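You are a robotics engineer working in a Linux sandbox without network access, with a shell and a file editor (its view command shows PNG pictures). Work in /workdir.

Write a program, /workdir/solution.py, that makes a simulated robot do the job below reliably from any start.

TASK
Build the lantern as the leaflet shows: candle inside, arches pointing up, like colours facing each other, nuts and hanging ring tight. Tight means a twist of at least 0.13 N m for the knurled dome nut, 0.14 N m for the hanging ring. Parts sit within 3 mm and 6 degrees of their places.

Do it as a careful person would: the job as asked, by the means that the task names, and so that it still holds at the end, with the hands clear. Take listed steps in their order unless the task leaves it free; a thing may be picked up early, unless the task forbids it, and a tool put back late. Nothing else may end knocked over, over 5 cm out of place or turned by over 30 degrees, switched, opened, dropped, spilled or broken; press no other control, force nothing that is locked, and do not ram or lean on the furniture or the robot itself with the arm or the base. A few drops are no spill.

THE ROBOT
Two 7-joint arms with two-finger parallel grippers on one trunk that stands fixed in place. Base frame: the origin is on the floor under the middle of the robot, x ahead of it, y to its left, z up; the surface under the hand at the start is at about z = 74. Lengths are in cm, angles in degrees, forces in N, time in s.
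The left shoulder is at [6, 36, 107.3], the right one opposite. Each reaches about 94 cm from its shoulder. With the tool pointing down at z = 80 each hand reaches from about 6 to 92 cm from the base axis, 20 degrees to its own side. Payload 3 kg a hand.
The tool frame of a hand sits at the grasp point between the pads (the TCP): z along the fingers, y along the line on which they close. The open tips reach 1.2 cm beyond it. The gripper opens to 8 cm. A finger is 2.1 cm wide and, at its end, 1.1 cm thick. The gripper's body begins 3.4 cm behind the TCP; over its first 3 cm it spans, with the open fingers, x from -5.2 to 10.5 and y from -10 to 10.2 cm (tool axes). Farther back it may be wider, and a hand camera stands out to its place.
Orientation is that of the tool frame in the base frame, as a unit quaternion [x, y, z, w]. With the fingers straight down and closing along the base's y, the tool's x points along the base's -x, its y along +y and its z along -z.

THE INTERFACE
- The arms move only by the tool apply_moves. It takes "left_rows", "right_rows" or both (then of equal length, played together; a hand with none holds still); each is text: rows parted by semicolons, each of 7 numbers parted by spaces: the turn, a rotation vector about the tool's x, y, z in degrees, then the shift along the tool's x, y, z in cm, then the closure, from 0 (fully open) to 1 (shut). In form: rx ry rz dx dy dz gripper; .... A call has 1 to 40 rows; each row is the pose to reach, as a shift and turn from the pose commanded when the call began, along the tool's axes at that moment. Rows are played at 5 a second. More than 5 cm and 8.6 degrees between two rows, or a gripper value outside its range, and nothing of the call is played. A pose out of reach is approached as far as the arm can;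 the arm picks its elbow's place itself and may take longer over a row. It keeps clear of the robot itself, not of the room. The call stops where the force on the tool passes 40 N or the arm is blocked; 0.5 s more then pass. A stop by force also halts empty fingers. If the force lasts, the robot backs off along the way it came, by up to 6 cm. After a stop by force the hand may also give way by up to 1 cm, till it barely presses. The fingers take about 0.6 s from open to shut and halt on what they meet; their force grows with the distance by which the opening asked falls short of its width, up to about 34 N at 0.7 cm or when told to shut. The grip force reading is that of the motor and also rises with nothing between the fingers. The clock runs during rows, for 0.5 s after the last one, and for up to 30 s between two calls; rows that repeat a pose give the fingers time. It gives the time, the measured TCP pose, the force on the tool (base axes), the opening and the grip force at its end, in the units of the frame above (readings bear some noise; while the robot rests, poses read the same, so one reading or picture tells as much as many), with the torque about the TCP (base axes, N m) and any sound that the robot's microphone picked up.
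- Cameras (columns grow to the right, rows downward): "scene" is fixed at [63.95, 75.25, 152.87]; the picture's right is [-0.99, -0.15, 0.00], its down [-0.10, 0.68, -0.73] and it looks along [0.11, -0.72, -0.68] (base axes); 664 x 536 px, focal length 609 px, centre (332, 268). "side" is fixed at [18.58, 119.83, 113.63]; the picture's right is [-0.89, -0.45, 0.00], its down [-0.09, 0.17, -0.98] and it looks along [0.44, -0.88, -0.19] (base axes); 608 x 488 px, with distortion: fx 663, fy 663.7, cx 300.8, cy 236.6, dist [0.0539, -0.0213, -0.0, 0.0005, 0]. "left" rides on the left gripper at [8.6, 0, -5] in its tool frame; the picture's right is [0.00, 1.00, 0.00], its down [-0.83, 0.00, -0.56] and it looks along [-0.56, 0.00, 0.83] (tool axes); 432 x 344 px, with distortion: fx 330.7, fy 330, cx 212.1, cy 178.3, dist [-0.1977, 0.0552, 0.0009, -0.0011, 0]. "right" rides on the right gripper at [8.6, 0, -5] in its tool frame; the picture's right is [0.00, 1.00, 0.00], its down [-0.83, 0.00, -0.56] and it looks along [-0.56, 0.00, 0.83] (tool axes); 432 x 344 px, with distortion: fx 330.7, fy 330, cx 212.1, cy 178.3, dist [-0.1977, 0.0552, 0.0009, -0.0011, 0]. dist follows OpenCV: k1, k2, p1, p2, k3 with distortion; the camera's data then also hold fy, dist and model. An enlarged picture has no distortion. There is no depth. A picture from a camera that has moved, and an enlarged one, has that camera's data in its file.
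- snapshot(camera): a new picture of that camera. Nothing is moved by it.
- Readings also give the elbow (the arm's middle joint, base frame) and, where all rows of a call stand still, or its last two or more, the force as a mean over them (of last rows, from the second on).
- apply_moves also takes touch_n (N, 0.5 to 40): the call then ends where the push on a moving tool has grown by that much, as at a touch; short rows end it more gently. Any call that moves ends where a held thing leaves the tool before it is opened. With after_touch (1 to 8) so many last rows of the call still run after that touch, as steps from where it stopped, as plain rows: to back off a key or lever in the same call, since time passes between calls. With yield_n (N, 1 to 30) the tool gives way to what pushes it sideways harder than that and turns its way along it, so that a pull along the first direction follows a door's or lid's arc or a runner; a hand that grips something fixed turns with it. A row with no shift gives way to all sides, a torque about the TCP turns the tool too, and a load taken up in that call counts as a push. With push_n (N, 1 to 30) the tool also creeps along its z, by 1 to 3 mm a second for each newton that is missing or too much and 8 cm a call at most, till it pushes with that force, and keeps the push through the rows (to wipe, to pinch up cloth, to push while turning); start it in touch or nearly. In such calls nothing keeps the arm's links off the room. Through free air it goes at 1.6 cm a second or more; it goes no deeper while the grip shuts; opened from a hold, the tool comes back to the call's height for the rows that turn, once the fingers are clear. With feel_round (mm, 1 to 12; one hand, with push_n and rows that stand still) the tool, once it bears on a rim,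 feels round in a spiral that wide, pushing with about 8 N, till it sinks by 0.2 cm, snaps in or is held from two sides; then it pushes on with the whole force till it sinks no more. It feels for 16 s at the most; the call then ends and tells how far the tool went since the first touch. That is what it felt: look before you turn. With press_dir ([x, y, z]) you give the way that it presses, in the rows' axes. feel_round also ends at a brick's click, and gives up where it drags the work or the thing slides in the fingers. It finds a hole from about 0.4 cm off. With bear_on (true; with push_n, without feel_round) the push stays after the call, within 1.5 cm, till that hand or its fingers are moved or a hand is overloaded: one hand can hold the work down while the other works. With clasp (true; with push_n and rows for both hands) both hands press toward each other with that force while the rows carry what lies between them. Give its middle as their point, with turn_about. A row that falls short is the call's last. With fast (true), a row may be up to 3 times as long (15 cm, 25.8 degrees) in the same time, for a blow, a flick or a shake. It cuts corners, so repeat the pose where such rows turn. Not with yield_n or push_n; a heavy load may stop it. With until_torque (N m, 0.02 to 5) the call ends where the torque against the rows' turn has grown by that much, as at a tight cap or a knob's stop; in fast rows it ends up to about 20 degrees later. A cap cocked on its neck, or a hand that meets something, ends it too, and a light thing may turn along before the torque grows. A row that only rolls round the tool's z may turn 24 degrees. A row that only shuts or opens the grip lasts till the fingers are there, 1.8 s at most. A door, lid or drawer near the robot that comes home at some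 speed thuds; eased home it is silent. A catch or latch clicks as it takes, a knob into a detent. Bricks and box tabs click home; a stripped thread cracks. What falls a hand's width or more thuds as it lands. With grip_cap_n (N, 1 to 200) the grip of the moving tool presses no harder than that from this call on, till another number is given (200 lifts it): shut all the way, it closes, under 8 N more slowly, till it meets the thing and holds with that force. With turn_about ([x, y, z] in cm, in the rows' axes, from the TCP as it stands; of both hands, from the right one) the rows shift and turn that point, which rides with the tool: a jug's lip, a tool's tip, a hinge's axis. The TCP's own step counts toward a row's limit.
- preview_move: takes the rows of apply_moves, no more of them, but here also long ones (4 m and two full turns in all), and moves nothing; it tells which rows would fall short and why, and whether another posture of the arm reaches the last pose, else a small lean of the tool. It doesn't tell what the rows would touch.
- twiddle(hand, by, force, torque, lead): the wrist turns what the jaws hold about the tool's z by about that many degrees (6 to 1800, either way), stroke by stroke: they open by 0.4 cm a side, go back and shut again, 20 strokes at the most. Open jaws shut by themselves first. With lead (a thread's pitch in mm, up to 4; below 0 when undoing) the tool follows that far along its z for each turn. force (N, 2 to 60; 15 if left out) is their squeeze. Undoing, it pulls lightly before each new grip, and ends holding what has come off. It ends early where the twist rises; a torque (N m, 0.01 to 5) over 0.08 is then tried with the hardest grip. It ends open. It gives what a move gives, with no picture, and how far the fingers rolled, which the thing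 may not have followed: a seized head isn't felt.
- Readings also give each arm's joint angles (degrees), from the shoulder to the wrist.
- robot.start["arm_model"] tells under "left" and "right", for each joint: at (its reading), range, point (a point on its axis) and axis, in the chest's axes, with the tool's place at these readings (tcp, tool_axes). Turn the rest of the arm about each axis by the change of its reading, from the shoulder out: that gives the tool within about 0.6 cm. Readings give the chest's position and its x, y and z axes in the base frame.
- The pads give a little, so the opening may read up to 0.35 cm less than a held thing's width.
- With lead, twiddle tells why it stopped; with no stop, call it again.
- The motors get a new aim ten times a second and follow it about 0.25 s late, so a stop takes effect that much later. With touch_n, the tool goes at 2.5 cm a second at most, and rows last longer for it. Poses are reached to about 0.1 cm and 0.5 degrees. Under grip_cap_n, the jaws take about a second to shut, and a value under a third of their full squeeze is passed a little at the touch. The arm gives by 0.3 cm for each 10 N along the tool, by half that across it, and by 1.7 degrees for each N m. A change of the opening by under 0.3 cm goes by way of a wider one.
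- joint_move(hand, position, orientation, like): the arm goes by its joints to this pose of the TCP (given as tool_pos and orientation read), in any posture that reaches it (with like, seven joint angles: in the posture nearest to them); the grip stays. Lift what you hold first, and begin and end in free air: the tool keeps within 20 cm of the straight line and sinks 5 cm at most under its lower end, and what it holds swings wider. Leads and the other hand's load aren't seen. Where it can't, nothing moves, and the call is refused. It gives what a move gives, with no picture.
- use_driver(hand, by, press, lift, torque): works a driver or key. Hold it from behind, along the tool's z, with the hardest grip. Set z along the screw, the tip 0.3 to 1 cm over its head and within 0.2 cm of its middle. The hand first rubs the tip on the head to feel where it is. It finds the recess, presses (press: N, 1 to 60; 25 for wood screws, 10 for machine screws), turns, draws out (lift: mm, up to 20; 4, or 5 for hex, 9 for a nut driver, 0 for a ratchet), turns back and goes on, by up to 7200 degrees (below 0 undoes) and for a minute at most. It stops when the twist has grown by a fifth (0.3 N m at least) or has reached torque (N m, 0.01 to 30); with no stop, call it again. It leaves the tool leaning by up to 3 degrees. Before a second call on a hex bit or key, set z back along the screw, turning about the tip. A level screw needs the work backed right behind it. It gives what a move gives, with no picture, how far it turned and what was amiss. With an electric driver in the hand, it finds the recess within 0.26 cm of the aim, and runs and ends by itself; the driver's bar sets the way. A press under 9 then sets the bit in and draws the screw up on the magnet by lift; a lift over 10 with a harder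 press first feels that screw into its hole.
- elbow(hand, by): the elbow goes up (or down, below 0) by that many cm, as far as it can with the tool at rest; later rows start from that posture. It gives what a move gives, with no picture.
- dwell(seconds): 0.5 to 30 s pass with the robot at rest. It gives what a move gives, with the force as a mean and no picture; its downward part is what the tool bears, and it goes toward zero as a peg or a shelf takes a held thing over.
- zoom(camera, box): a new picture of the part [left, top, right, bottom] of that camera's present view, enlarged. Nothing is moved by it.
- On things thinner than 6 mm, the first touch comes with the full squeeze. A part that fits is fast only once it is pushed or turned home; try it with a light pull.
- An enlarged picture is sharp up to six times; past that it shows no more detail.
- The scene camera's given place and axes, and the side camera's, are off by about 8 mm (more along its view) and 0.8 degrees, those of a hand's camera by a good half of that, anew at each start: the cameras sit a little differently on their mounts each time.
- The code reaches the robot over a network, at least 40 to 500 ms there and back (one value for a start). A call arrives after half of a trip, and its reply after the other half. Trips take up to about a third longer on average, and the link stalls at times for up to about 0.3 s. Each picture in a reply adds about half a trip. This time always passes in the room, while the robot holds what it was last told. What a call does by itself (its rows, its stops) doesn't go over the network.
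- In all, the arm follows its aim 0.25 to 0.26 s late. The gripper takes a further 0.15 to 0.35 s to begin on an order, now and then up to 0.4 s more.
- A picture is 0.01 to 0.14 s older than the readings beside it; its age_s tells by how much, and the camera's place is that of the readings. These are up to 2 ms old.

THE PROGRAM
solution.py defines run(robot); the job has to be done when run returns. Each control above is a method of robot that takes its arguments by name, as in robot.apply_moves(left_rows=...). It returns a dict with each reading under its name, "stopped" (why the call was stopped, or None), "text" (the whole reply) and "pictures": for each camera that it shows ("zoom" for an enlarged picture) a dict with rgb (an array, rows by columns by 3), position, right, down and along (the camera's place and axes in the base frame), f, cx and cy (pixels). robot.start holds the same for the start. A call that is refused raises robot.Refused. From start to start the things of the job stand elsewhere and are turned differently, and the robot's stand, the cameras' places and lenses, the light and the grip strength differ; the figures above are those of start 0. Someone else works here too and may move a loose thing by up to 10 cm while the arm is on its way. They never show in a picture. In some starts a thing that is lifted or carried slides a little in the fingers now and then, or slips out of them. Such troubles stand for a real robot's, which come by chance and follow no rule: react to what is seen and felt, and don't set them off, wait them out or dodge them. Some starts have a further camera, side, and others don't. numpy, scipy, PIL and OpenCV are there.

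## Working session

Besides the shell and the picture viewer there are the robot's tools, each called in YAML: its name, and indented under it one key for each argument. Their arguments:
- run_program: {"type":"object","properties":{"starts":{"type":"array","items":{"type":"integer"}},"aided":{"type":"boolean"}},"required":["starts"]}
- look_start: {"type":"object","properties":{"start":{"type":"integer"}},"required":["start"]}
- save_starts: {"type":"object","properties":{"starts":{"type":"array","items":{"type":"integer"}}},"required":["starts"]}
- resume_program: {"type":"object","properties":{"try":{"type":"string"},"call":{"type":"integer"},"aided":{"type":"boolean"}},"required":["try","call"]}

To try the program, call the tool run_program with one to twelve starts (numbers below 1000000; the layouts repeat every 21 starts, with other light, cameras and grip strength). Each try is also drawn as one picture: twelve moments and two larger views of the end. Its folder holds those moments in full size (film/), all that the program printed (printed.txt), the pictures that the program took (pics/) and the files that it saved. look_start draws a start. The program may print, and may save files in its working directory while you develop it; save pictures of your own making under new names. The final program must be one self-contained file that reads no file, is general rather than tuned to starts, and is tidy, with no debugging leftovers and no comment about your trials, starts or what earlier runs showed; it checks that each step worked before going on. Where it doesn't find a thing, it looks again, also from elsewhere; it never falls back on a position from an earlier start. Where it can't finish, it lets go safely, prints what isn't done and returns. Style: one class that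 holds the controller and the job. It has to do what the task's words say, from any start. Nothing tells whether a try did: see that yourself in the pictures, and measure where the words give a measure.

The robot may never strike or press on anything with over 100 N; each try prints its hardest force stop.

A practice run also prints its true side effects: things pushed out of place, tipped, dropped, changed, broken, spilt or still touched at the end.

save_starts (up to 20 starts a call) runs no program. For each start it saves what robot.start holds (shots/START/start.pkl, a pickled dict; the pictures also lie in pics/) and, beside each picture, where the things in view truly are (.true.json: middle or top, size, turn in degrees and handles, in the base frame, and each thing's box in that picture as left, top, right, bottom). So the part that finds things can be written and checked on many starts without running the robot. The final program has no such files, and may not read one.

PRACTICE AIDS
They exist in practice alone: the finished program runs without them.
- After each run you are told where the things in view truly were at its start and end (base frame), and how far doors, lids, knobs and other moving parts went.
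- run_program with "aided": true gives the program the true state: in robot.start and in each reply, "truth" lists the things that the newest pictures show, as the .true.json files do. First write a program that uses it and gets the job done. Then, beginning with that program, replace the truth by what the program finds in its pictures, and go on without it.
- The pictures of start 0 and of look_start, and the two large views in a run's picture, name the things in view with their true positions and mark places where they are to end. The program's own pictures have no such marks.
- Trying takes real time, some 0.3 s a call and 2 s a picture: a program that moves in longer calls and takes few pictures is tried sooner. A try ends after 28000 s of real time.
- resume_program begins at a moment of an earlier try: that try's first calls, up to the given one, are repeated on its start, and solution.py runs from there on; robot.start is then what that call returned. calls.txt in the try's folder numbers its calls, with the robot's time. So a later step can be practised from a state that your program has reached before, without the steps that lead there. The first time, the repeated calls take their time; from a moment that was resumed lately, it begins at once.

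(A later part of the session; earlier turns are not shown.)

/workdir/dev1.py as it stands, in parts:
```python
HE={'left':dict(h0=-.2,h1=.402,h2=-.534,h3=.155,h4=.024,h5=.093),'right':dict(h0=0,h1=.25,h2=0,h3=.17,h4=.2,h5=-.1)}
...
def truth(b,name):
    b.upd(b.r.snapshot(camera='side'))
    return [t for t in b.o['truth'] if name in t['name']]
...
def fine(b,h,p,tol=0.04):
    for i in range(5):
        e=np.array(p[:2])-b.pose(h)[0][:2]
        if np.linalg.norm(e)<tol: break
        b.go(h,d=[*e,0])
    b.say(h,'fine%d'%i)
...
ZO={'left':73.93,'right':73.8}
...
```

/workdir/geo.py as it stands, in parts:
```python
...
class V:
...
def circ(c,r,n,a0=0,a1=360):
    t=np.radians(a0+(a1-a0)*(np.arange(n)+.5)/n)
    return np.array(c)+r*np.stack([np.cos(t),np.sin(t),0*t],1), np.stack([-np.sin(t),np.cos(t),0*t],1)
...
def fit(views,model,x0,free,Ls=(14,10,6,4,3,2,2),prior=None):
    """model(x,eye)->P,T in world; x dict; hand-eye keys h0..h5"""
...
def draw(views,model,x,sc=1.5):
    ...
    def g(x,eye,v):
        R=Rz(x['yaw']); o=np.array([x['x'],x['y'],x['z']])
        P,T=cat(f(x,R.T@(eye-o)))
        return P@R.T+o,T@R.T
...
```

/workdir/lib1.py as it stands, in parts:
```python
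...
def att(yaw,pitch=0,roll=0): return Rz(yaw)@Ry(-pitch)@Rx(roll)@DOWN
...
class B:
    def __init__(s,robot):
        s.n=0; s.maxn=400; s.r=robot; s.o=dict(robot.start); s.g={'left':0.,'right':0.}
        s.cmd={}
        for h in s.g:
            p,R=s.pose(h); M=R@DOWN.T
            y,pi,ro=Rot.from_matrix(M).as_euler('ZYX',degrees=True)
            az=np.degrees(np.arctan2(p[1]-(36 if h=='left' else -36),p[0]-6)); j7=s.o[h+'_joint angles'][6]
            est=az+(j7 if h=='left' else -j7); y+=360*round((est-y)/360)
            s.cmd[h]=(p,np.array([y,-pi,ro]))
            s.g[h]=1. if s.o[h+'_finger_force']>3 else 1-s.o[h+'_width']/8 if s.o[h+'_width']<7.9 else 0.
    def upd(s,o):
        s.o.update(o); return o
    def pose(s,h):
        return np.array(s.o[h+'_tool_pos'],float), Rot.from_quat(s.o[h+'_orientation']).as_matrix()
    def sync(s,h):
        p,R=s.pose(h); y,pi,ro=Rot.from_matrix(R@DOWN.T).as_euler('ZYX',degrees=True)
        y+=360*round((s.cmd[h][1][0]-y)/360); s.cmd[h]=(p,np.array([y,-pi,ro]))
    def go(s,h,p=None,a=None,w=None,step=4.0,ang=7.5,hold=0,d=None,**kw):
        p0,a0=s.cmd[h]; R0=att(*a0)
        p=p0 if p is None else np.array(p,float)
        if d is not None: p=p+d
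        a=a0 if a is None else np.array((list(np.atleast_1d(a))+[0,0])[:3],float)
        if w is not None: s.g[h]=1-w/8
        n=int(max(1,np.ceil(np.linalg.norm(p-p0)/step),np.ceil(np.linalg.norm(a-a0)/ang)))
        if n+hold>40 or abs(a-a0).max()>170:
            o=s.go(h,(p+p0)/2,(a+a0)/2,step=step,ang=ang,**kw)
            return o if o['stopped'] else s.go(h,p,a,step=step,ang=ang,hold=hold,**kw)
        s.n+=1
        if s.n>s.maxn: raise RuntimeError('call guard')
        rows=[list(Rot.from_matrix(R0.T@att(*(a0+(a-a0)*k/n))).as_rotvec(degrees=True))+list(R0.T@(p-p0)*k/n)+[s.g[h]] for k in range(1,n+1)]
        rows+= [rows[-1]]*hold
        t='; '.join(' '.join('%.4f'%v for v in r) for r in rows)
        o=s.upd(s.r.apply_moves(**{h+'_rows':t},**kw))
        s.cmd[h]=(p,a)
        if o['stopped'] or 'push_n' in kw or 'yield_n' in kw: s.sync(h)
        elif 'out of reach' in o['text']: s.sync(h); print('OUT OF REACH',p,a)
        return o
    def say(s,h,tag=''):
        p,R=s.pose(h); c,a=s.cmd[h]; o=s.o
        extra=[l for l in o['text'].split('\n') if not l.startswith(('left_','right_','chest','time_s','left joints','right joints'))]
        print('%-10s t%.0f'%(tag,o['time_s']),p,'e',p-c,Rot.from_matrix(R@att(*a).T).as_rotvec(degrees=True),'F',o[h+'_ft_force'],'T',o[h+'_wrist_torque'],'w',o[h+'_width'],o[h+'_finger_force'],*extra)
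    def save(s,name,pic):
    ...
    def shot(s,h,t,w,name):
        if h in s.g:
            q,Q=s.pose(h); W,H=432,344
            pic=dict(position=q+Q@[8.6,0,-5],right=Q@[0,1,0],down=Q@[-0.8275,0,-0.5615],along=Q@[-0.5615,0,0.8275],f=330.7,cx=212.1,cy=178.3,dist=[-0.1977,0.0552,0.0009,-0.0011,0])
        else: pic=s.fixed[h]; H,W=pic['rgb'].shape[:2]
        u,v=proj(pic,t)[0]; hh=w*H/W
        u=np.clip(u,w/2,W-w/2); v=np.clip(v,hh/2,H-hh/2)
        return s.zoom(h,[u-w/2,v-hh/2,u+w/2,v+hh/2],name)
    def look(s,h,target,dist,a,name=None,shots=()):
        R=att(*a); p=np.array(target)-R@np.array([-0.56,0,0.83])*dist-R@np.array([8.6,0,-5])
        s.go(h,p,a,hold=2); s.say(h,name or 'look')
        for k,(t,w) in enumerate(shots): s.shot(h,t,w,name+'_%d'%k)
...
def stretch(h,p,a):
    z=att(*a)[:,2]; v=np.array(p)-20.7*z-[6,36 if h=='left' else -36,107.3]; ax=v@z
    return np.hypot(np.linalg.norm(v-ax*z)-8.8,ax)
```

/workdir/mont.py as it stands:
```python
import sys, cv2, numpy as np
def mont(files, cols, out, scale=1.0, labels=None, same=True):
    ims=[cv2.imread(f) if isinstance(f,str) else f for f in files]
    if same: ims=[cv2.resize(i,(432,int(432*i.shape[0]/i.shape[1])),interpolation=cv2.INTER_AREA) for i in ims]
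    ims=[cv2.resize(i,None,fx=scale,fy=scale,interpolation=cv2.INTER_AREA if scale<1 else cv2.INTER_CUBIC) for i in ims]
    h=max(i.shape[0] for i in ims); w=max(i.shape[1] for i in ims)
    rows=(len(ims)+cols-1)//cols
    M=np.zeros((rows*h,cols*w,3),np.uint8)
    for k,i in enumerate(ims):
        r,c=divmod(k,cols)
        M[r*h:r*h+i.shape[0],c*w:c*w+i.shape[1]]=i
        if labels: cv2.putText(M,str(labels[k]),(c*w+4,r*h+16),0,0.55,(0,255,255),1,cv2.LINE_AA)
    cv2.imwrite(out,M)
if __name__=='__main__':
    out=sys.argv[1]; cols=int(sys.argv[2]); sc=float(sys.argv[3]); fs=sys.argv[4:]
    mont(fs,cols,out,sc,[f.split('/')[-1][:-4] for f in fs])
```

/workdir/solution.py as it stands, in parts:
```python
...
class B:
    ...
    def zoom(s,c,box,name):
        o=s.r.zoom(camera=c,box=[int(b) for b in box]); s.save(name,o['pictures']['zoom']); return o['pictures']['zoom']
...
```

View /workdir/v/a.png

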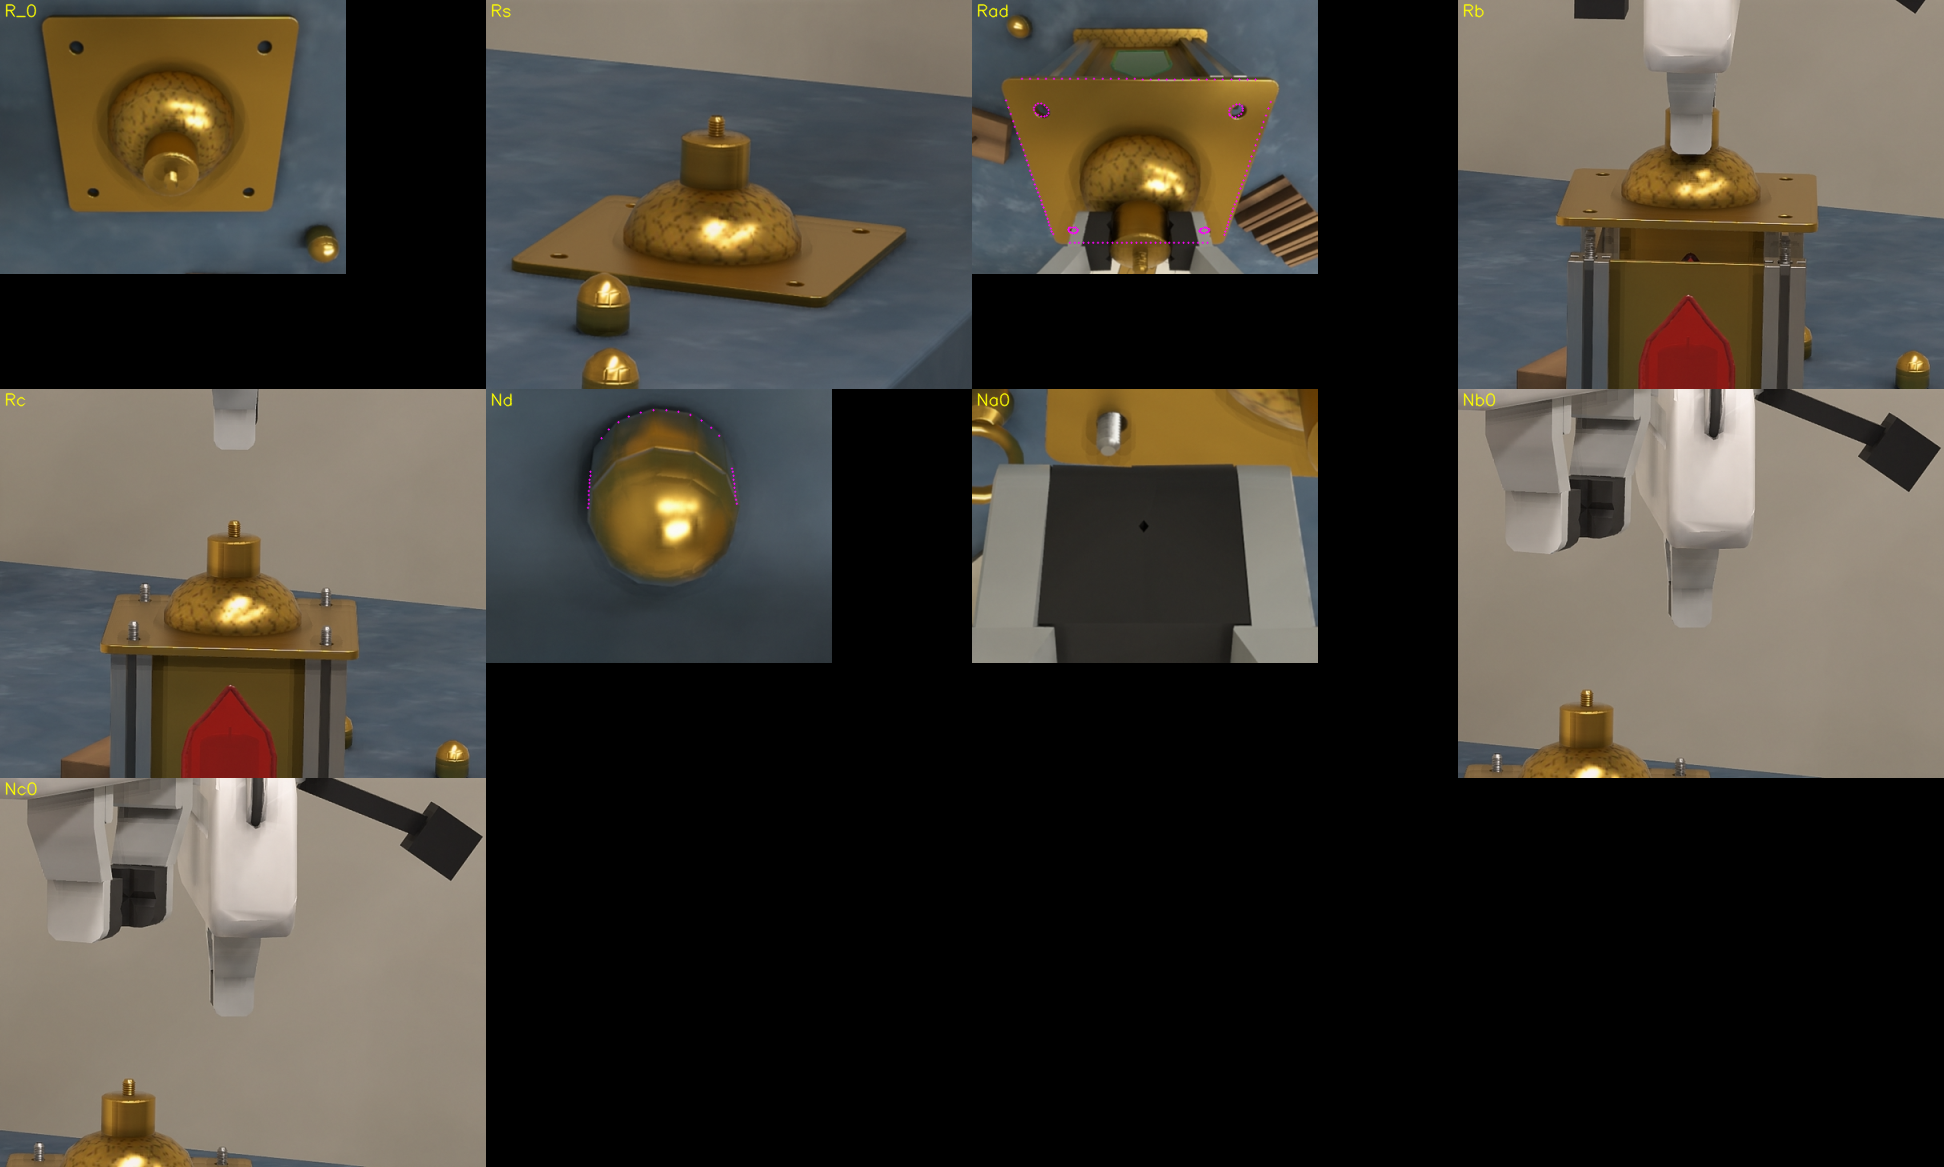

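```bash
cd /workdir && python3 - <<'E'
s=open('/workdir/mont.py').read()
s=s.replace("fs=sys.argv[4:]","fs=[f for f in sys.argv[4:] if os.path.exists(f)]").replace("import sys,","import os, sys,")
open('/workdir/mont.py','w').write(s)
s=open('lib1.py').read()
s=s.replace("return o if o['stopped'] else","return o if o['stopped'] or 'out of reach' in o['text'] else")
s=s.replace("    def sync(s,h):","""    def rows(s,h,L,**kw):
        p0,a0=s.cmd[h]; R0=att(*a0); rows=[]
        s.n+=1
        if s.n>s.maxn: raise RuntimeError('call guard')
        for p,a,w in L: rows.append(list(Rot.from_matrix(R0.T@att(*a)).as_rotvec(degrees=True))+list(R0.T@(np.array(p)-p0))+[1-w/8])
        o=s.upd(s.r.apply_moves(**{h+'_rows':'; '.join(' '.join('%.4f'%v for v in r) for r in rows)},**kw))
        s.cmd[h]=(np.array(p,float),np.array(a,float)); s.g[h]=1-w/8
        if o['stopped'] or 'push_n' in kw or 'yield_n' in kw or 'out of reach' in o['text']: s.sync(h)
        return o
    def sync(s,h):""")
s=s.replace("y+=360*round((s.cmd[h][1][0]-y)/360); s.cmd","az=np.degrees(np.arctan2(p[1]-(36 if h=='left' else -36),p[0]-6)); j7=s.o[h+'_joint angles'][6]\n        y+=360*round((az+(j7 if h=='left' else -j7)-y)/360); s.cmd")
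s=s.replace("o[h+'_finger_force'],*extra)","o[h+'_finger_force'],'a%.1f'%a[0],*[e[:70] for e in extra])")
open('lib1.py','w').write(s)
E
grep -n twiddle runs/016_start0/calls.txt | head -2;  cd runs/016_start0; python3 ../../mont.py ../../v/a.png 4 0.8 R_0.png Na0.png Nb0.png Nc0.png; cd ../..
cat > t5.py <<'E'
def run(robot):
    b=B(robot); b.fixed=pickle.load(open('/workdir/shots/0/start.pkl','rb'))['pictures']; b.maxn=110
    h='right'; he=HE[h]; Z=ZO[h]
    p=b.cmd[h][0].copy(); y0=b.cmd[h][1][0]; mid=66
    def turn(y1,w,dz=0,rate=22,**kw):
        p0,a0=b.cmd[h]; n=int(np.ceil(abs(y1-a0[0])/rate)); q=np.array([*p[:2],p0[2]])
        return b.rows(h,[(q,[a0[0],0,0],w)]+[(q+[0,0,dz*k/n],[a0[0]+(y1-a0[0])*k/n,0,0],w) for k in range(1,n+1)],**kw)
    def tell():
        t=truth(b,''); print('   ',[(x['centre'],x['yaw'],x['foot_top_z'][0]) for x in t if ('nut' in x['name'] and x['centre'][2]>80) or 'base' in x['name']])
    turn(mid+50,0,grip_cap_n=12); b.say(h,'back')
    for i in range(28):
        turn(mid-50,0,-.022,grip_cap_n=12); b.say(h,'turn%d'%i)
        tz=b.o[h+'_wrist_torque'][2]
        if i%3==0 or abs(tz)>.08: tell()
        if abs(tz)>.08: break
        turn(mid+50,2.6)
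    b.shot('side',p-[0,0,1.3],110,'A')
    for k in range(3): b.upd(robot.dwell(seconds=.5)); b.say(h,'dwell')
    turn(mid+50,2.6); turn(mid-50,0,grip_cap_n=12); b.say(h,'again'); tell()
    turn(mid+50,2.6); b.go(h,w=0,grip_cap_n=200); b.say(h,'hard')
    turn(mid+20,0,rate=1,until_torque=.2); b.say(h,'tight'); tell()
    for k in range(3): b.upd(robot.dwell(seconds=.5)); b.say(h,'dwell')
    b.go(h,w=2.6); b.say(h,'open'); tell()
    for z in (88.4,88.0,87.7):
        b.go(h,[*p[:2],z],mid)
        for y in (mid-110,mid+110):
            turn(y,2.6,rate=4,until_torque=.12); b.say(h,'sweep%.1f'%z); turn(mid,2.6)
    tell()
E
cat lib1.py geo.py dev1.py t5.py > solution.py
```

```text
312:312 593.0 s twiddle
314:314 607.0 s twiddle
```

View /workdir/v/a.png

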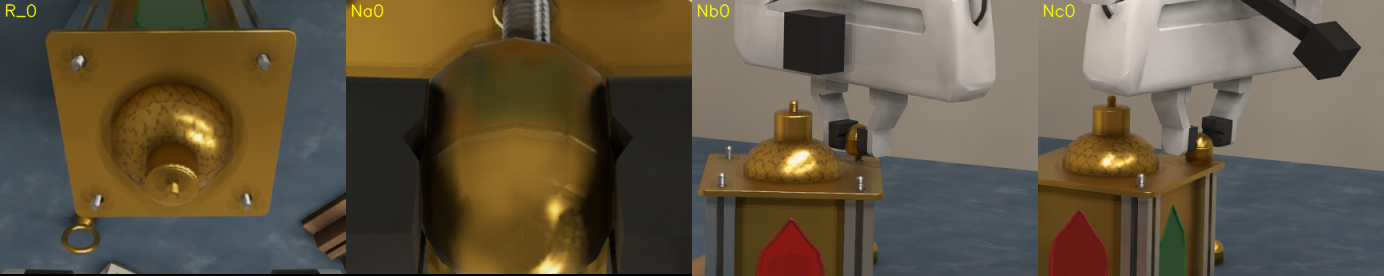

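resume_program:
  try: "016_start0"
  call: 311
  aided: true

```text
start 0: the program ran to its end; ended at 815 s after 99 calls; force stops 0; side effects: none; picture: runs/017_start0/film.png
truly, at the start (base frame, cm): lantern base middle [70.5, 2.1, 80.6], turned -77.0 degrees; grooved pillar middle [78.7, -13.7, 80.6], turned -92.0 degrees; grooved pillar middle [78.5, -18.9, 80.6], turned -92.0 degrees; grooved pillar middle [78.3, -24.1, 80.6], turned -92.0 degrees; grooved pillar middle [78.2, -29.3, 80.6], turned -92.0 degrees; red glazed panel middle [82.4, 37.8, 80.0], turned -24.0 degrees; green glazed panel middle [78.6, 29.0, 80.0], turned -24.0 degrees; red glazed panel middle [80.5, 33.4, 80.0], turned -24.0 degrees; green glazed panel middle [76.7, 24.6, 80.0], turned -24.0 degrees; candle cup middle [63.9, 14.1, 75.0], turned -67.0 degrees; candle middle [81.4, 9.0, 76.5], turned -107.0 degrees; lantern roof middle [64.1, -33.3, 76.5], turned -90.0 degrees; knurled dome nut middle [61.0, -12.8, 75.0], turned -84.0 degrees; knurled dome nut middle [71.8, -24.6, 75.0], turned -87.0 degrees; knurled dome nut middle [65.4, -10.2, 75.0], turned -55.0 degrees; knurled dome nut middle [64.2, -21.6, 75.0], turned -118.0 degrees
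truly, at the end (base frame, cm): lantern base middle [67.4, 1.7, 80.6], turned -70.0 degrees; grooved pillar middle [72.8, -0.9, 80.8], turned -71.0 degrees; grooved pillar middle [70.0, 7.0, 80.8], turned -71.0 degrees; grooved pillar middle [64.9, -3.7, 80.8], turned -71.0 degrees; grooved pillar middle [62.0, 4.2, 80.8], turned -71.0 degrees; red glazed panel middle [68.9, -2.3, 80.8], turned 20.0 degrees; green glazed panel middle [71.4, 3.1, 80.8], turned -70.0 degrees; red glazed panel middle [65.9, 5.7, 80.8], turned 20.0 degrees; green glazed panel middle [63.4, 0.3, 80.8], turned -70.0 degrees; lantern roof middle [67.4, 1.7, 88.6], turned -71.0 degrees; knurled dome nut middle [61.0, -12.8, 75.0], turned -84.0 degrees; knurled dome nut middle [71.8, -24.6, 75.0], turned -87.0 degrees; knurled dome nut middle [65.4, -10.2, 75.0], turned -55.0 degrees; knurled dome nut middle [64.9, -3.7, 87.5], turned 150.0 degrees; hanging ring middle [86.7, 0.3, 76.3], turned -79.0 degrees; peg board middle [78.4, -21.5, 75.6], turned -92.0 degrees
1   0.06 -0.11] F [0.5, -0.8, 0.0] T [-0.04, 0.01, 0.0] w 2.63 0.1 a116.0
dwell      t741 [64.89 -3.69 88.1 ] e [0.06 0.02 0.01] [-0.1   0.06 -0.11] F [-0.6, 0.4, -0.3] T [0.01, -0.01, 0.01] w 2.63 0.1 a116.0
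again      t745 [64.87 -3.68 88.09] e [ 0.04  0.03 -0.  ] [-0.06  0.45 -0.37] F [0.6, -2.1, 0.0] T [0.04, -0.01, 0.04] w 1.73 9.8 a16.0
    [([67.3, 1.7, 80.6], -70.0, 74.0), ([64.8, -3.7, 87.5], 161.0, 86.5)]
hard       t749 [64.87 -3.65 88.09] e [ 0.04  0.06 -0.  ] [ 0.02  0.26 -0.27] F [-1.1, -1.1, 0.0] T [0.04, -0.01, 0.0] w 1.69 34.4 a116.0
tight      t761 [64.85 -3.63 88.08] e [ 0.02  0.08 -0.01] [-0.07  0.25  0.19] F [-0.2, -1.0, 1.1] T [0.04, 0.01, 0.08] w 1.64 33.9 a86.0
    [([67.4, 1.7, 80.6], -70.0, 74.0), ([64.8, -3.7, 87.5], 151.0, 86.5)]
dwell      t763 [64.85 -3.63 88.08] e [ 0.02  0.08 -0.01] [-0.15  0.33  0.11] F [0.1, 1.0, 0.2] T [0.0, -0.06, 0.02] w 1.64 34.2 a86.0
dwell      t764 [64.85 -3.63 88.08] e [ 0.02  0.08 -0.01] [-0.15  0.33  0.03] F [0.3, 0.2, 0.4] T [-0.03, 0.01, 0.02] w 1.64 33.6 a86.0
dwell      t765 [64.85 -3.63 88.08] e [ 0.02  0.08 -0.01] [-0.15  0.33  0.03] F [-1.1, 0.1, 2.1] T [-0.01, -0.04, 0.01] w 1.64 34.2 a86.0
open       t767 [64.85 -3.63 88.08] e [ 0.02  0.08 -0.01] [-0.15  0.33  0.03] F [-0.1, 0.1, 0.3] T [0.01, -0.02, -0.01] w 2.64 0.1 a86.0
    [([67.4, 1.7, 80.6], -70.0, 74.0), ([64.8, -3.7, 87.5], 150.0, 86.5)]
sweep88.4  t774 [64.84 -3.5  88.55] e [0. 0. 0.] [ 0.  0. -0.] F [-0.3, -0.7, 2.0] T [0.09, -0.06, 0.0] w 2.64 0.0 a-7.5 stopped in row 21 (right hand): the torque grew by the amount asked; t
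sweep88.4  t782 [64.83 -3.65 88.56] e [0.   0.06 0.01] [-0.23  0.01  0.22] F [0.6, -0.8, 0.0] T [-0.01, 0.02, -0.02] w 2.64 0.1 a176.0
sweep88.0  t790 [64.71 -3.58 88.16] e [0. 0. 0.] [ 0. -0. -0.] F [0.3, 0.1, 0.5] T [-0.04, 0.01, 0.0] w 2.64 0.2 a2.1 stopped in row 19 (right hand): the torque grew by the amount asked; t
sweep88.0  t798 [64.77 -3.69 88.17] e [-0.06  0.02  0.01] [-0.12 -0.11  0.22] F [-0.3, 0.3, 0.0] T [-0.01, 0.01, 0.02] w 2.64 0.0 a176.0
sweep87.7  t805 [64.8  -3.52 87.82] e [0. 0. 0.] [ 0. -0.  0.] F [-0.2, 0.7, 0.9] T [-0.01, 0.03, -0.04] w 2.64 0.1 a8.7 stopped in row 18 (right hand): the torque grew by the amount asked; t
sweep87.7  t812 [64.92 -3.77 87.91] e [0. 0. 0.] [ 0.  0. -0.] F [0.1, 0.3, -0.2] T [-0.01, -0.02, 0.0] w 2.64 0.1 a140.3 stopped in row 22 (right hand): the torque grew by the amount asked; t
    [([67.4, 1.7, 80.6], -70.0, 74.0), ([64.9, -3.7, 87.5], 150.0, 86.5)]
```

```bash
cd /workdir; cut -c1-230 runs/017_start0/printed.txt | sed 's/ e \[[^]]*\] \[[^]]*\]//' | head -70
```

```text
back       t580 [64.91 -3.71 88.72] F [1.1, 0.0, 1.7] T [-0.02, 0.01, -0.01] w 1.67 13.9 a116.0
turn0      t582 [64.83 -3.68 88.61] F [-0.2, 1.0, -1.2] T [0.0, -0.02, 0.02] w 1.66 12.7 a16.0
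    [([67.1, 1.7, 80.6], -69.0, 74.0), ([64.6, -3.7, 88.2], 169.0, 87.1)]
turn1      t588 [64.81 -3.7  88.59] F [1.1, 0.4, 0.0] T [0.03, 0.0, 0.03] w 1.75 9.7 a16.0
turn2      t594 [64.89 -3.67 88.51] F [0.5, 0.1, -0.4] T [-0.01, 0.01, -0.01] w 1.76 9.4 a16.0
turn3      t600 [64.85 -3.69 88.57] F [-0.1, -2.2, 0.3] T [0.04, 0.02, 0.0] w 1.69 9.5 a16.0
    [([67.2, 1.7, 80.6], -69.0, 74.0), ([64.8, -3.7, 87.9], -133.0, 86.9)]
turn4      t605 [64.73 -3.67 88.52] F [-0.8, -3.0, -0.5] T [-0.08, -0.03, 0.0] w 1.7 10.5 a16.0
turn5      t611 [64.85 -3.65 88.55] F [0.4, -1.0, 0.2] T [0.04, 0.02, -0.06] w 1.71 9.8 a16.0
turn6      t616 [64.81 -3.68 88.53] F [-0.6, -0.2, -0.3] T [0.03, -0.03, 0.0] w 1.76 9.5 a16.0
    [([67.2, 1.8, 80.6], -69.0, 74.0), ([64.8, -3.7, 87.8], -67.0, 86.8)]
turn7      t622 [64.87 -3.67 88.53] F [0.2, 0.9, 0.1] T [0.04, -0.01, 0.0] w 1.79 9.1 a16.0
turn8      t627 [64.86 -3.68 88.46] F [-0.2, 0.0, -0.5] T [0.0, 0.04, 0.01] w 1.73 10.0 a16.0
turn9      t633 [64.89 -3.71 88.4 ] F [-2.9, -1.6, -0.1] T [0.01, 0.01, -0.02] w 1.67 10.2 a16.0
    [([67.2, 1.8, 80.6], -68.0, 74.0), ([64.9, -3.7, 87.7], -8.0, 86.8)]
turn10     t638 [64.8  -3.72 88.42] F [2.3, 1.2, 0.1] T [0.05, -0.01, 0.0] w 1.7 9.3 a16.0
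turn11     t644 [64.95 -3.72 88.36] F [-0.8, -0.5, 0.3] T [-0.02, 0.01, 0.0] w 1.75 10.1 a16.0
turn12     t649 [64.91 -3.72 88.42] F [0.2, -2.1, -0.2] T [-0.07, 0.0, -0.01] w 1.74 10.0 a16.0
    [([67.2, 1.7, 80.6], -69.0, 74.0), ([64.8, -3.7, 87.7], 55.0, 86.7)]
turn13     t654 [64.88 -3.73 88.36] F [0.7, -3.4, -0.3] T [-0.01, -0.02, -0.02] w 1.7 9.6 a16.0
turn14     t660 [64.88 -3.69 88.44] F [0.9, -3.2, 0.0] T [-0.03, 0.02, 0.01] w 1.67 9.7 a16.0
turn15     t666 [64.86 -3.69 88.37] F [3.0, -1.7, -0.6] T [-0.03, 0.01, -0.02] w 1.72 10.1 a16.0
    [([67.2, 1.7, 80.6], -69.0, 74.0), ([64.8, -3.7, 87.6], 119.0, 86.6)]
turn16     t672 [64.88 -3.7  88.36] F [0.1, 0.0, 0.5] T [-0.02, 0.03, -0.02] w 1.74 10.3 a16.0
turn17     t678 [64.88 -3.73 88.33] F [1.9, 0.8, 0.0] T [-0.01, -0.02, -0.05] w 1.74 9.8 a16.0
turn18     t683 [64.89 -3.69 88.31] F [0.0, -2.0, 0.2] T [-0.05, -0.01, -0.01] w 1.7 9.8 a16.0
    [([67.3, 1.7, 80.6], -69.0, 74.0), ([64.8, -3.7, 87.6], 179.0, 86.6)]
turn19     t688 [64.88 -3.73 88.23] F [2.2, -0.2, 1.1] T [-0.03, -0.03, 0.01] w 1.67 9.8 a16.0
turn20     t694 [64.89 -3.74 88.24] F [2.5, -0.8, 0.4] T [-0.03, -0.04, -0.03] w 1.73 9.5 a16.0
turn21     t700 [64.86 -3.72 88.24] F [0.5, -1.5, -0.3] T [0.04, 0.03, -0.01] w 1.74 9.9 a16.0
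    [([67.2, 1.6, 80.6], -70.0, 74.0), ([64.7, -3.8, 87.5], -121.0, 86.5)]
turn22     t706 [64.86 -3.75 88.19] F [0.3, -3.0, 0.0] T [0.04, 0.06, 0.01] w 1.71 9.7 a16.0
turn23     t711 [64.9  -3.69 88.12] F [1.2, -2.6, -1.1] T [0.01, -0.03, -0.04] w 1.74 9.2 a16.0
turn24     t717 [64.91 -3.7  88.1 ] F [1.5, -2.0, -0.4] T [-0.04, 0.02, 0.0] w 1.72 9.9 a16.0
    [([67.3, 1.7, 80.6], -70.0, 74.0), ([64.8, -3.7, 87.5], 163.0, 86.5)]
turn25     t723 [64.85 -3.69 88.09] F [0.5, -3.1, -0.5] T [-0.01, -0.03, -0.06] w 1.75 8.9 a16.0
turn26     t728 [64.84 -3.7  88.07] F [0.1, -3.7, 0.0] T [-0.02, 0.02, -0.04] w 1.73 9.2 a16.0
turn27     t734 [64.86 -3.67 88.07] F [1.7, -0.5, 0.0] T [-0.04, 0.05, -0.06] w 1.73 9.0 a16.0
    [([67.3, 1.6, 80.6], -70.0, 74.0), ([64.7, -3.7, 87.5], 161.0, 86.5)]
dwell      t738 [64.89 -3.69 88.1 ] F [0.0, 0.1, -0.6] T [-0.01, 0.0, 0.0] w 2.63 0.1 a116.0
dwell      t740 [64.89 -3.69 88.1 ] F [0.5, -0.8, 0.0] T [-0.04, 0.01, 0.0] w 2.63 0.1 a116.0
dwell      t741 [64.89 -3.69 88.1 ] F [-0.6, 0.4, -0.3] T [0.01, -0.01, 0.01] w 2.63 0.1 a116.0
again      t745 [64.87 -3.68 88.09] F [0.6, -2.1, 0.0] T [0.04, -0.01, 0.04] w 1.73 9.8 a16.0
    [([67.3, 1.7, 80.6], -70.0, 74.0), ([64.8, -3.7, 87.5], 161.0, 86.5)]
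hard       t749 [64.87 -3.65 88.09] F [-1.1, -1.1, 0.0] T [0.04, -0.01, 0.0] w 1.69 34.4 a116.0
tight      t761 [64.85 -3.63 88.08] F [-0.2, -1.0, 1.1] T [0.04, 0.01, 0.08] w 1.64 33.9 a86.0
    [([67.4, 1.7, 80.6], -70.0, 74.0), ([64.8, -3.7, 87.5], 151.0, 86.5)]
dwell      t763 [64.85 -3.63 88.08] F [0.1, 1.0, 0.2] T [0.0, -0.06, 0.02] w 1.64 34.2 a86.0
dwell      t764 [64.85 -3.63 88.08] F [0.3, 0.2, 0.4] T [-0.03, 0.01, 0.02] w 1.64 33.6 a86.0
dwell      t765 [64.85 -3.63 88.08] F [-1.1, 0.1, 2.1] T [-0.01, -0.04, 0.01] w 1.64 34.2 a86.0
open       t767 [64.85 -3.63 88.08] F [-0.1, 0.1, 0.3] T [0.01, -0.02, -0.01] w 2.64 0.1 a86.0
    [([67.4, 1.7, 80.6], -70.0, 74.0), ([64.8, -3.7, 87.5], 150.0, 86.5)]
sweep88.4  t774 [64.84 -3.5  88.55] F [-0.3, -0.7, 2.0] T [0.09, -0.06, 0.0] w 2.64 0.0 a-7.5 stopped in row 21 (right hand): the torque grew by the amount asked; t
sweep88.4  t782 [64.83 -3.65 88.56] F [0.6, -0.8, 0.0] T [-0.01, 0.02, -0.02] w 2.64 0.1 a176.0
sweep88.0  t790 [64.71 -3.58 88.16] F [0.3, 0.1, 0.5] T [-0.04, 0.01, 0.0] w 2.64 0.2 a2.1 stopped in row 19 (right hand): the torque grew by the amount asked; t
sweep88.0  t798 [64.77 -3.69 88.17] F [-0.3, 0.3, 0.0] T [-0.01, 0.01, 0.02] w 2.64 0.0 a176.0
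sweep87.7  t805 [64.8  -3.52 87.82] F [-0.2, 0.7, 0.9] T [-0.01, 0.03, -0.04] w 2.64 0.1 a8.7 stopped in row 18 (right hand): the torque grew by the amount asked; t
sweep87.7  t812 [64.92 -3.77 87.91] F [0.1, 0.3, -0.2] T [-0.01, -0.02, 0.0] w 2.64 0.1 a140.3 stopped in row 22 (right hand): the torque grew by the amount asked; t
    [([67.4, 1.7, 80.6], -70.0, 74.0), ([64.9, -3.7, 87.5], 150.0, 86.5)]
```

```bash
cd /workdir && tail -1 runs/017_start0/calls.txt; python3 - <<'E'
from lib1 import *
for a in [(191,-24),(191,-28),(191,-32),(11,28)]: print(a,stretch('right',[86.7,.3,76.8],(*a,0)))
E
cat >> dev1.py <<'E'
@place
def ringm(x,eye):
    t=np.radians(np.linspace(-50,230,30)); c=np.stack([np.cos(t),0*t,np.sin(t)],1); T=np.stack([-np.sin(t),0*t,np.cos(t)],1); P=c*1.49+[0,0,2.81]
    n=np.cross(T,P-eye); n/=np.linalg.norm(n,axis=1)[:,None]
    d=np.degrees(np.arctan2(eye[1],eye[0]))
    return [(P+.28*n,T),(P-.28*n,T),circ([0,0,0.05],1.08,14,d-70,d+70)]
def turn(b,h,p,y1,w,dz=0,rate=23,**kw):
    p0,a0=b.cmd[h]; n=int(np.ceil(abs(y1-a0[0])/rate)); q=np.array([*p[:2],p0[2]])
    return b.rows(h,[(q,[a0[0],0,0],w)]+[(q+[0,0,dz*k/n],[a0[0]+(y1-a0[0])*k/n,0,0],w) for k in range(1,n+1)],**kw)
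def tell(b):
    t=truth(b,''); print('   ',[(x['name'][-4:],x['centre'],x['yaw'],x['foot_top_z'][0],x['tilt']) for x in t if ('nut' in x['name'] and x['centre'][2]>80) or 'base' in x['name'] or 'ring' in x['name']])
E
cat > t6.py <<'E'
def run(robot):
    b=B(robot); b.fixed=pickle.load(open('/workdir/shots/0/start.pkl','rb'))['pictures']; b.maxn=110
    h='right'; he=HE[h]; Z=ZO[h]
    p=np.array([64.87,-3.7,87.85]); mid=65
    b.go(h,p,mid+35,w=2.6); fine(b,h,p)
    for tq in (.08,.11,.14,.17,.2,.24):
        turn(b,h,p,mid+35,2.6); b.go(h,w=0,grip_cap_n=200)
        turn(b,h,p,mid-35,0,rate=3,until_torque=tq); b.say(h,'tq%.2f'%tq); tell(b)
    turn(b,h,p,mid+35,2.6)
    b.go(h,w=0); 
    for k in range(12): b.go(h,a=mid+35-3*k-3); print(b.o[h+'_wrist_torque'][2],end=' ')
    b.go(h,w=2.6); tell(b)
    b.go(h,d=[0,0,10]); 
    r=np.array([86.68,.34,0])
    b.go(h,[72,-5,100],191); b.go(h,[80,-1,92],(191,-30),w=5); b.shot(h,r+[0,0,76],120,'G0')
    y=fit([V('G0')],ringm,dict(he,x=r[0],y=r[1],z=Z,yaw=101),['x','y','yaw'],Ls=(10,6,4,3)); r=np.array([y['x'],y['y'],76.9])
    zt=att(191,-30)[:,2]
    b.go(h,r-8*zt,(191,-30),touch_n=5,step=.5); b.go(h,r,touch_n=4,step=.5); b.say(h,'at')
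    if b.o['stopped']: return
    b.go(h,w=0,grip_cap_n=15,hold=1); b.say(h,'grip'); b.go(h,d=[0,0,1]); b.go(h,[80,-1,96],step=3); b.shot(h,b.pose(h)[0],200,'G1'); tell(b)
    b.go(h,[68,-20,96],(120,-30)); b.go(h,[66,-30,90],(90,-30)); b.go(h,[66,-30,78],step=3); b.go(h,[66,-30,76],step=.2,touch_n=2.5); b.say(h,'put')
    b.go(h,w=5); b.go(h,d=[0,0,10]); tell(b)
    b.look(h,[66,-30,76],20,(60,0,0),'G2',[([66,-30,76.3],120)])
    y=fit([V('G2_0')],ringm,dict(he,x=66,y=-30,z=Z,yaw=0),['x','y','yaw'],Ls=(14,10,6,4,3)); r=np.array([y['x'],y['y'],0]); ry=y['yaw']
    cv2.imwrite('G2d.png',draw([V('G2_0')],ringm,y,1)[0])
    b.go(h,r+[0,0,83],ry,w=2.6); b.go(h,r+[0,0,77.6],step=.5,touch_n=3); fine(b,h,r,.03)
    b.go(h,w=0,grip_cap_n=200,hold=1); b.say(h,'grip'); g=b.pose(h)[0]; b.go(h,d=[0,0,22]); b.shot(h,b.pose(h)[0]-[0,0,1.5],150,'G3')
    t=truth(b,'roof')[0]['centre']; c=np.array([t[0],t[1],0]); zc=91.1+g[2]-74
    b.go(h,c+[0,0,99],190); b.go(h,c+[0,0,zc+.5],step=1); fine(b,h,c,.03); b.shot(h,c+[0,0,91.5],110,'G4')
    b.go(h,d=[0,0,-1.6],step=.1,touch_n=2.5); b.say(h,'in'); print('zc',zc); b.shot('side',c+[0,0,91.5],80,'G5')
    p=b.pose(h)[0]
    for i in range(18):
        turn(b,h,p,10,0,-.04,until_torque=.1); b.say(h,'turn%d'%i)
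        if i%3==0 or b.o['stopped']: tell(b)
        if b.o['stopped']: break
        turn(b,h,p,190,4.6)
    for tq in (.14,.18):
        y=b.cmd[h][1][0]; b.go(h,w=2); b.go(h,w=0); turn(b,h,p,y-30,0,rate=1,until_torque=tq); b.say(h,'tq%.2f'%tq); tell(b)
    b.go(h,w=4.6); b.go(h,d=[0,0,6]); b.shot('side',c+[0,0,90],110,'G6')
E
cat lib1.py geo.py dev1.py t6.py > solution.py
```

```text
410 814.5 s snapshot
(191, -24) 73.77263814200157
(191, -28) 73.03179355559439
(191, -32) 72.40798033535734
(11, 28) 73.0317935555944
```

```bash
cd /workdir && cat > core.py <<'E'
import cv2, json, pickle
import numpy as np
from scipy.spatial.transform import Rotation
np.set_printoptions(precision=2,suppress=True,linewidth=170)
DOWN = np.diag([-1.0, 1.0, -1.0])
SIDE = {'left': 1, 'right': -1}
def spin(yaw):
    c, s = np.cos(np.radians(yaw)), np.sin(np.radians(yaw))
    return np.array([[c, -s, 0], [s, c, 0], [0, 0, 1]])
def tip(lean):
    return Rotation.from_rotvec([lean[1], -lean[0], 0], degrees=True).as_matrix()
def axes(pose):
    return tip(pose[4:6]) @ spin(pose[3]) @ DOWN
def heading(v):
    return float(np.degrees(np.arctan2(v[1], v[0])))
def along(yaw):
    return spin(yaw)[:, 0]
class C:
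    def __init__(s, robot):
        s.robot = robot; s.now = dict(robot.start); s.n = 0; s.maxn = 400
        s.shoulder = {h: np.array([6, 36 * k, 107.3]) for h, k in SIDE.items()}
        s.aim = {h: s.measured(h) for h in SIDE}
        s.jaw = {h: 0. if s.now[h + '_finger_force'] > 3 else min(8., s.now[h + '_width']) for h in SIDE}
    def azimuth(s, h, p):
        return heading(np.asarray(p[:2]) - s.shoulder[h][:2])
    def measured(s, h):
        p = np.array(s.now[h + '_tool_pos'], float)
        R = Rotation.from_quat(s.now[h + '_orientation']).as_matrix(); z = R[:, 2]
        lean = np.degrees(np.arccos(np.clip(-z[2], -1, 1))) * along(heading(z))[:2]
        yaw = heading((tip(lean).T @ R @ DOWN)[:, 0])
        about = s.azimuth(h, p) + SIDE[h] * s.now[h + '_joint angles'][6]
        return np.array([*p, yaw + 360 * round((about - yaw) / 360), *lean])
    def stretch(s, h, pose):
        z = axes(pose)[:, 2]; v = pose[:3] - 20.7 * z - s.shoulder[h]; a = v @ z
        return np.hypot(np.linalg.norm(v - a * z) - 8.8, a)
    def play(s, h, steps, **kw):
        s.n += 1
        if s.n > s.maxn: raise RuntimeError('call guard')
        start = s.aim[h]; R = axes(start)
        rows = [[*Rotation.from_matrix(R.T @ axes(q)).as_rotvec(degrees=True), *(R.T @ (q[:3] - start[:3])), 1 - w / 8] for q, w in steps]
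        s.now.update(s.robot.apply_moves(**{h + '_rows': '; '.join(' '.join('%.4f' % v for v in r) for r in rows)}, **kw))
        s.aim[h], s.jaw[h] = np.array(steps[-1][0], float), steps[-1][1]
        short = bool(s.now['stopped']) or 'out of reach' in s.now['text']
        if 'out of reach' in s.now['text']: print('OUT OF REACH', s.aim[h])
        if short or 'push_n' in kw: s.aim[h] = s.measured(h)
        return not short
    def move(s, h, *poses, jaw=None, step=4.5, **kw):
        jaw = s.jaw[h] if jaw is None else jaw
        steps, a = [], s.aim[h]
        for b in poses or [a]:
            b = np.array(b, float)
            n = int(np.ceil(max(1e-6, np.linalg.norm(b[:3] - a[:3]) / step, np.linalg.norm(b[3:] - a[3:]) / 8)))
            steps += [(a + (b - a) * k / n, jaw) for k in range(1, n + 1)]; a = b
        return all(s.play(h, steps[i:i + 20], **kw) for i in range(0, len(steps), 20)) if len(steps) > 40 or abs(a[3] - s.aim[h][3]) > 170 else s.play(h, steps, **kw)
    def say(s, h, tag=''):
        o = s.now; m = s.measured(h)
        extra = [l[:80] for l in o['text'].split('\n') if not l.startswith(('left_', 'right_', 'chest', 'time_s'))]
        print('%-8s t%.0f' % (tag, o['time_s']), m, 'F', o[h + '_ft_force'], 'T', o[h + '_wrist_torque'], 'w', o[h + '_width'], o[h + '_finger_force'], *extra)
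    def eye_pose(s, h, target, dist, yaw):
        for out in range(0, 60, 4):
            pose = np.array([0, 0, 0, yaw, *(out * along(s.azimuth(h, target))[:2])], float)
            pose[:3] = target - axes(pose) @ (np.array([-0.56, 0, 0.83]) * dist + [8.6, 0, -5])
            if s.stretch(h, pose) < 70: break
        return pose
    def shot(s, h, target, size, name):
        pose = s.measured(h); v = axes(pose).T @ (np.array(target) - pose[:3]) - [8.6, 0, -5]
        x, y, z = v[1], v @ [-0.8275, 0, -0.5615], v @ [-0.5615, 0, 0.8275]
        r2 = (x * x + y * y) / z / z; k = 330 * (1 - 0.2 * r2 + 0.055 * r2 * r2) / z
        w = np.clip(size * 330 / z, 72, 432); hh = w * 344 / 432
        u, v = np.clip(214 + k * x, w / 2, 432 - w / 2), np.clip(175 + k * y, hh / 2, 344 - hh / 2)
        o = s.robot.zoom(camera=h, box=[int(u - w / 2), int(v - hh / 2), int(u + w / 2), int(v + hh / 2)]); s.now.update(o); pic = o['pictures']['zoom']
        cv2.imwrite(name + '.png', pic['rgb'][:, :, ::-1])
        j = {k: (np.asarray(v).tolist() if not isinstance(v, str) else v) for k, v in pic.items() if k != 'rgb'}
        j['truth'] = o.get('truth'); j['pose'] = pose.tolist(); j['hand'] = h
        json.dump(j, open(name + '.json', 'w'))
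E
cat > t7.py <<'E'
def run(robot):
    b=C(robot); b.maxn=40
    base=np.array([*[t for t in robot.start['truth'] if 'base' in t['name']][0]['centre'][:2],79.])
    park={h:np.array([48,42*k,108,0,0,0.]) for h,k in SIDE.items()}
    b.move('left',park['left'],jaw=8)
    for h,k in (('right',-1),('left',1)):
        n=h[0]
        b.move(h,[46,20*k,110,0,0,0],jaw=8); b.shot(h,[75,20*k,74],999,n+'S0')
        az=b.azimuth(h,base)
        for i,(d,y) in enumerate([(30,85),(27,0),(30,-90),(27,-175)]):
            q=b.eye_pose(h,base,d,az+k*y); b.move(h,q); b.say(h,'cal'); b.shot(h,base,23,n+'C%d'%i)
        for i,cam in enumerate([(82,8*k,114),(72,22*k,122)]):
            q=np.array([0,0,0,-180*k,34,0.]); q[:3]=cam-axes(q)@[8.6,0,-5]; b.move(h,q); b.say(h,'top'); b.shot(h,[*cam[:2],74],999,n+'S%d'%(i+1))
        if h=='right': b.move(h,park[h])
E
cat core.py t7.py > solution.py
```

```text
(no output)
```

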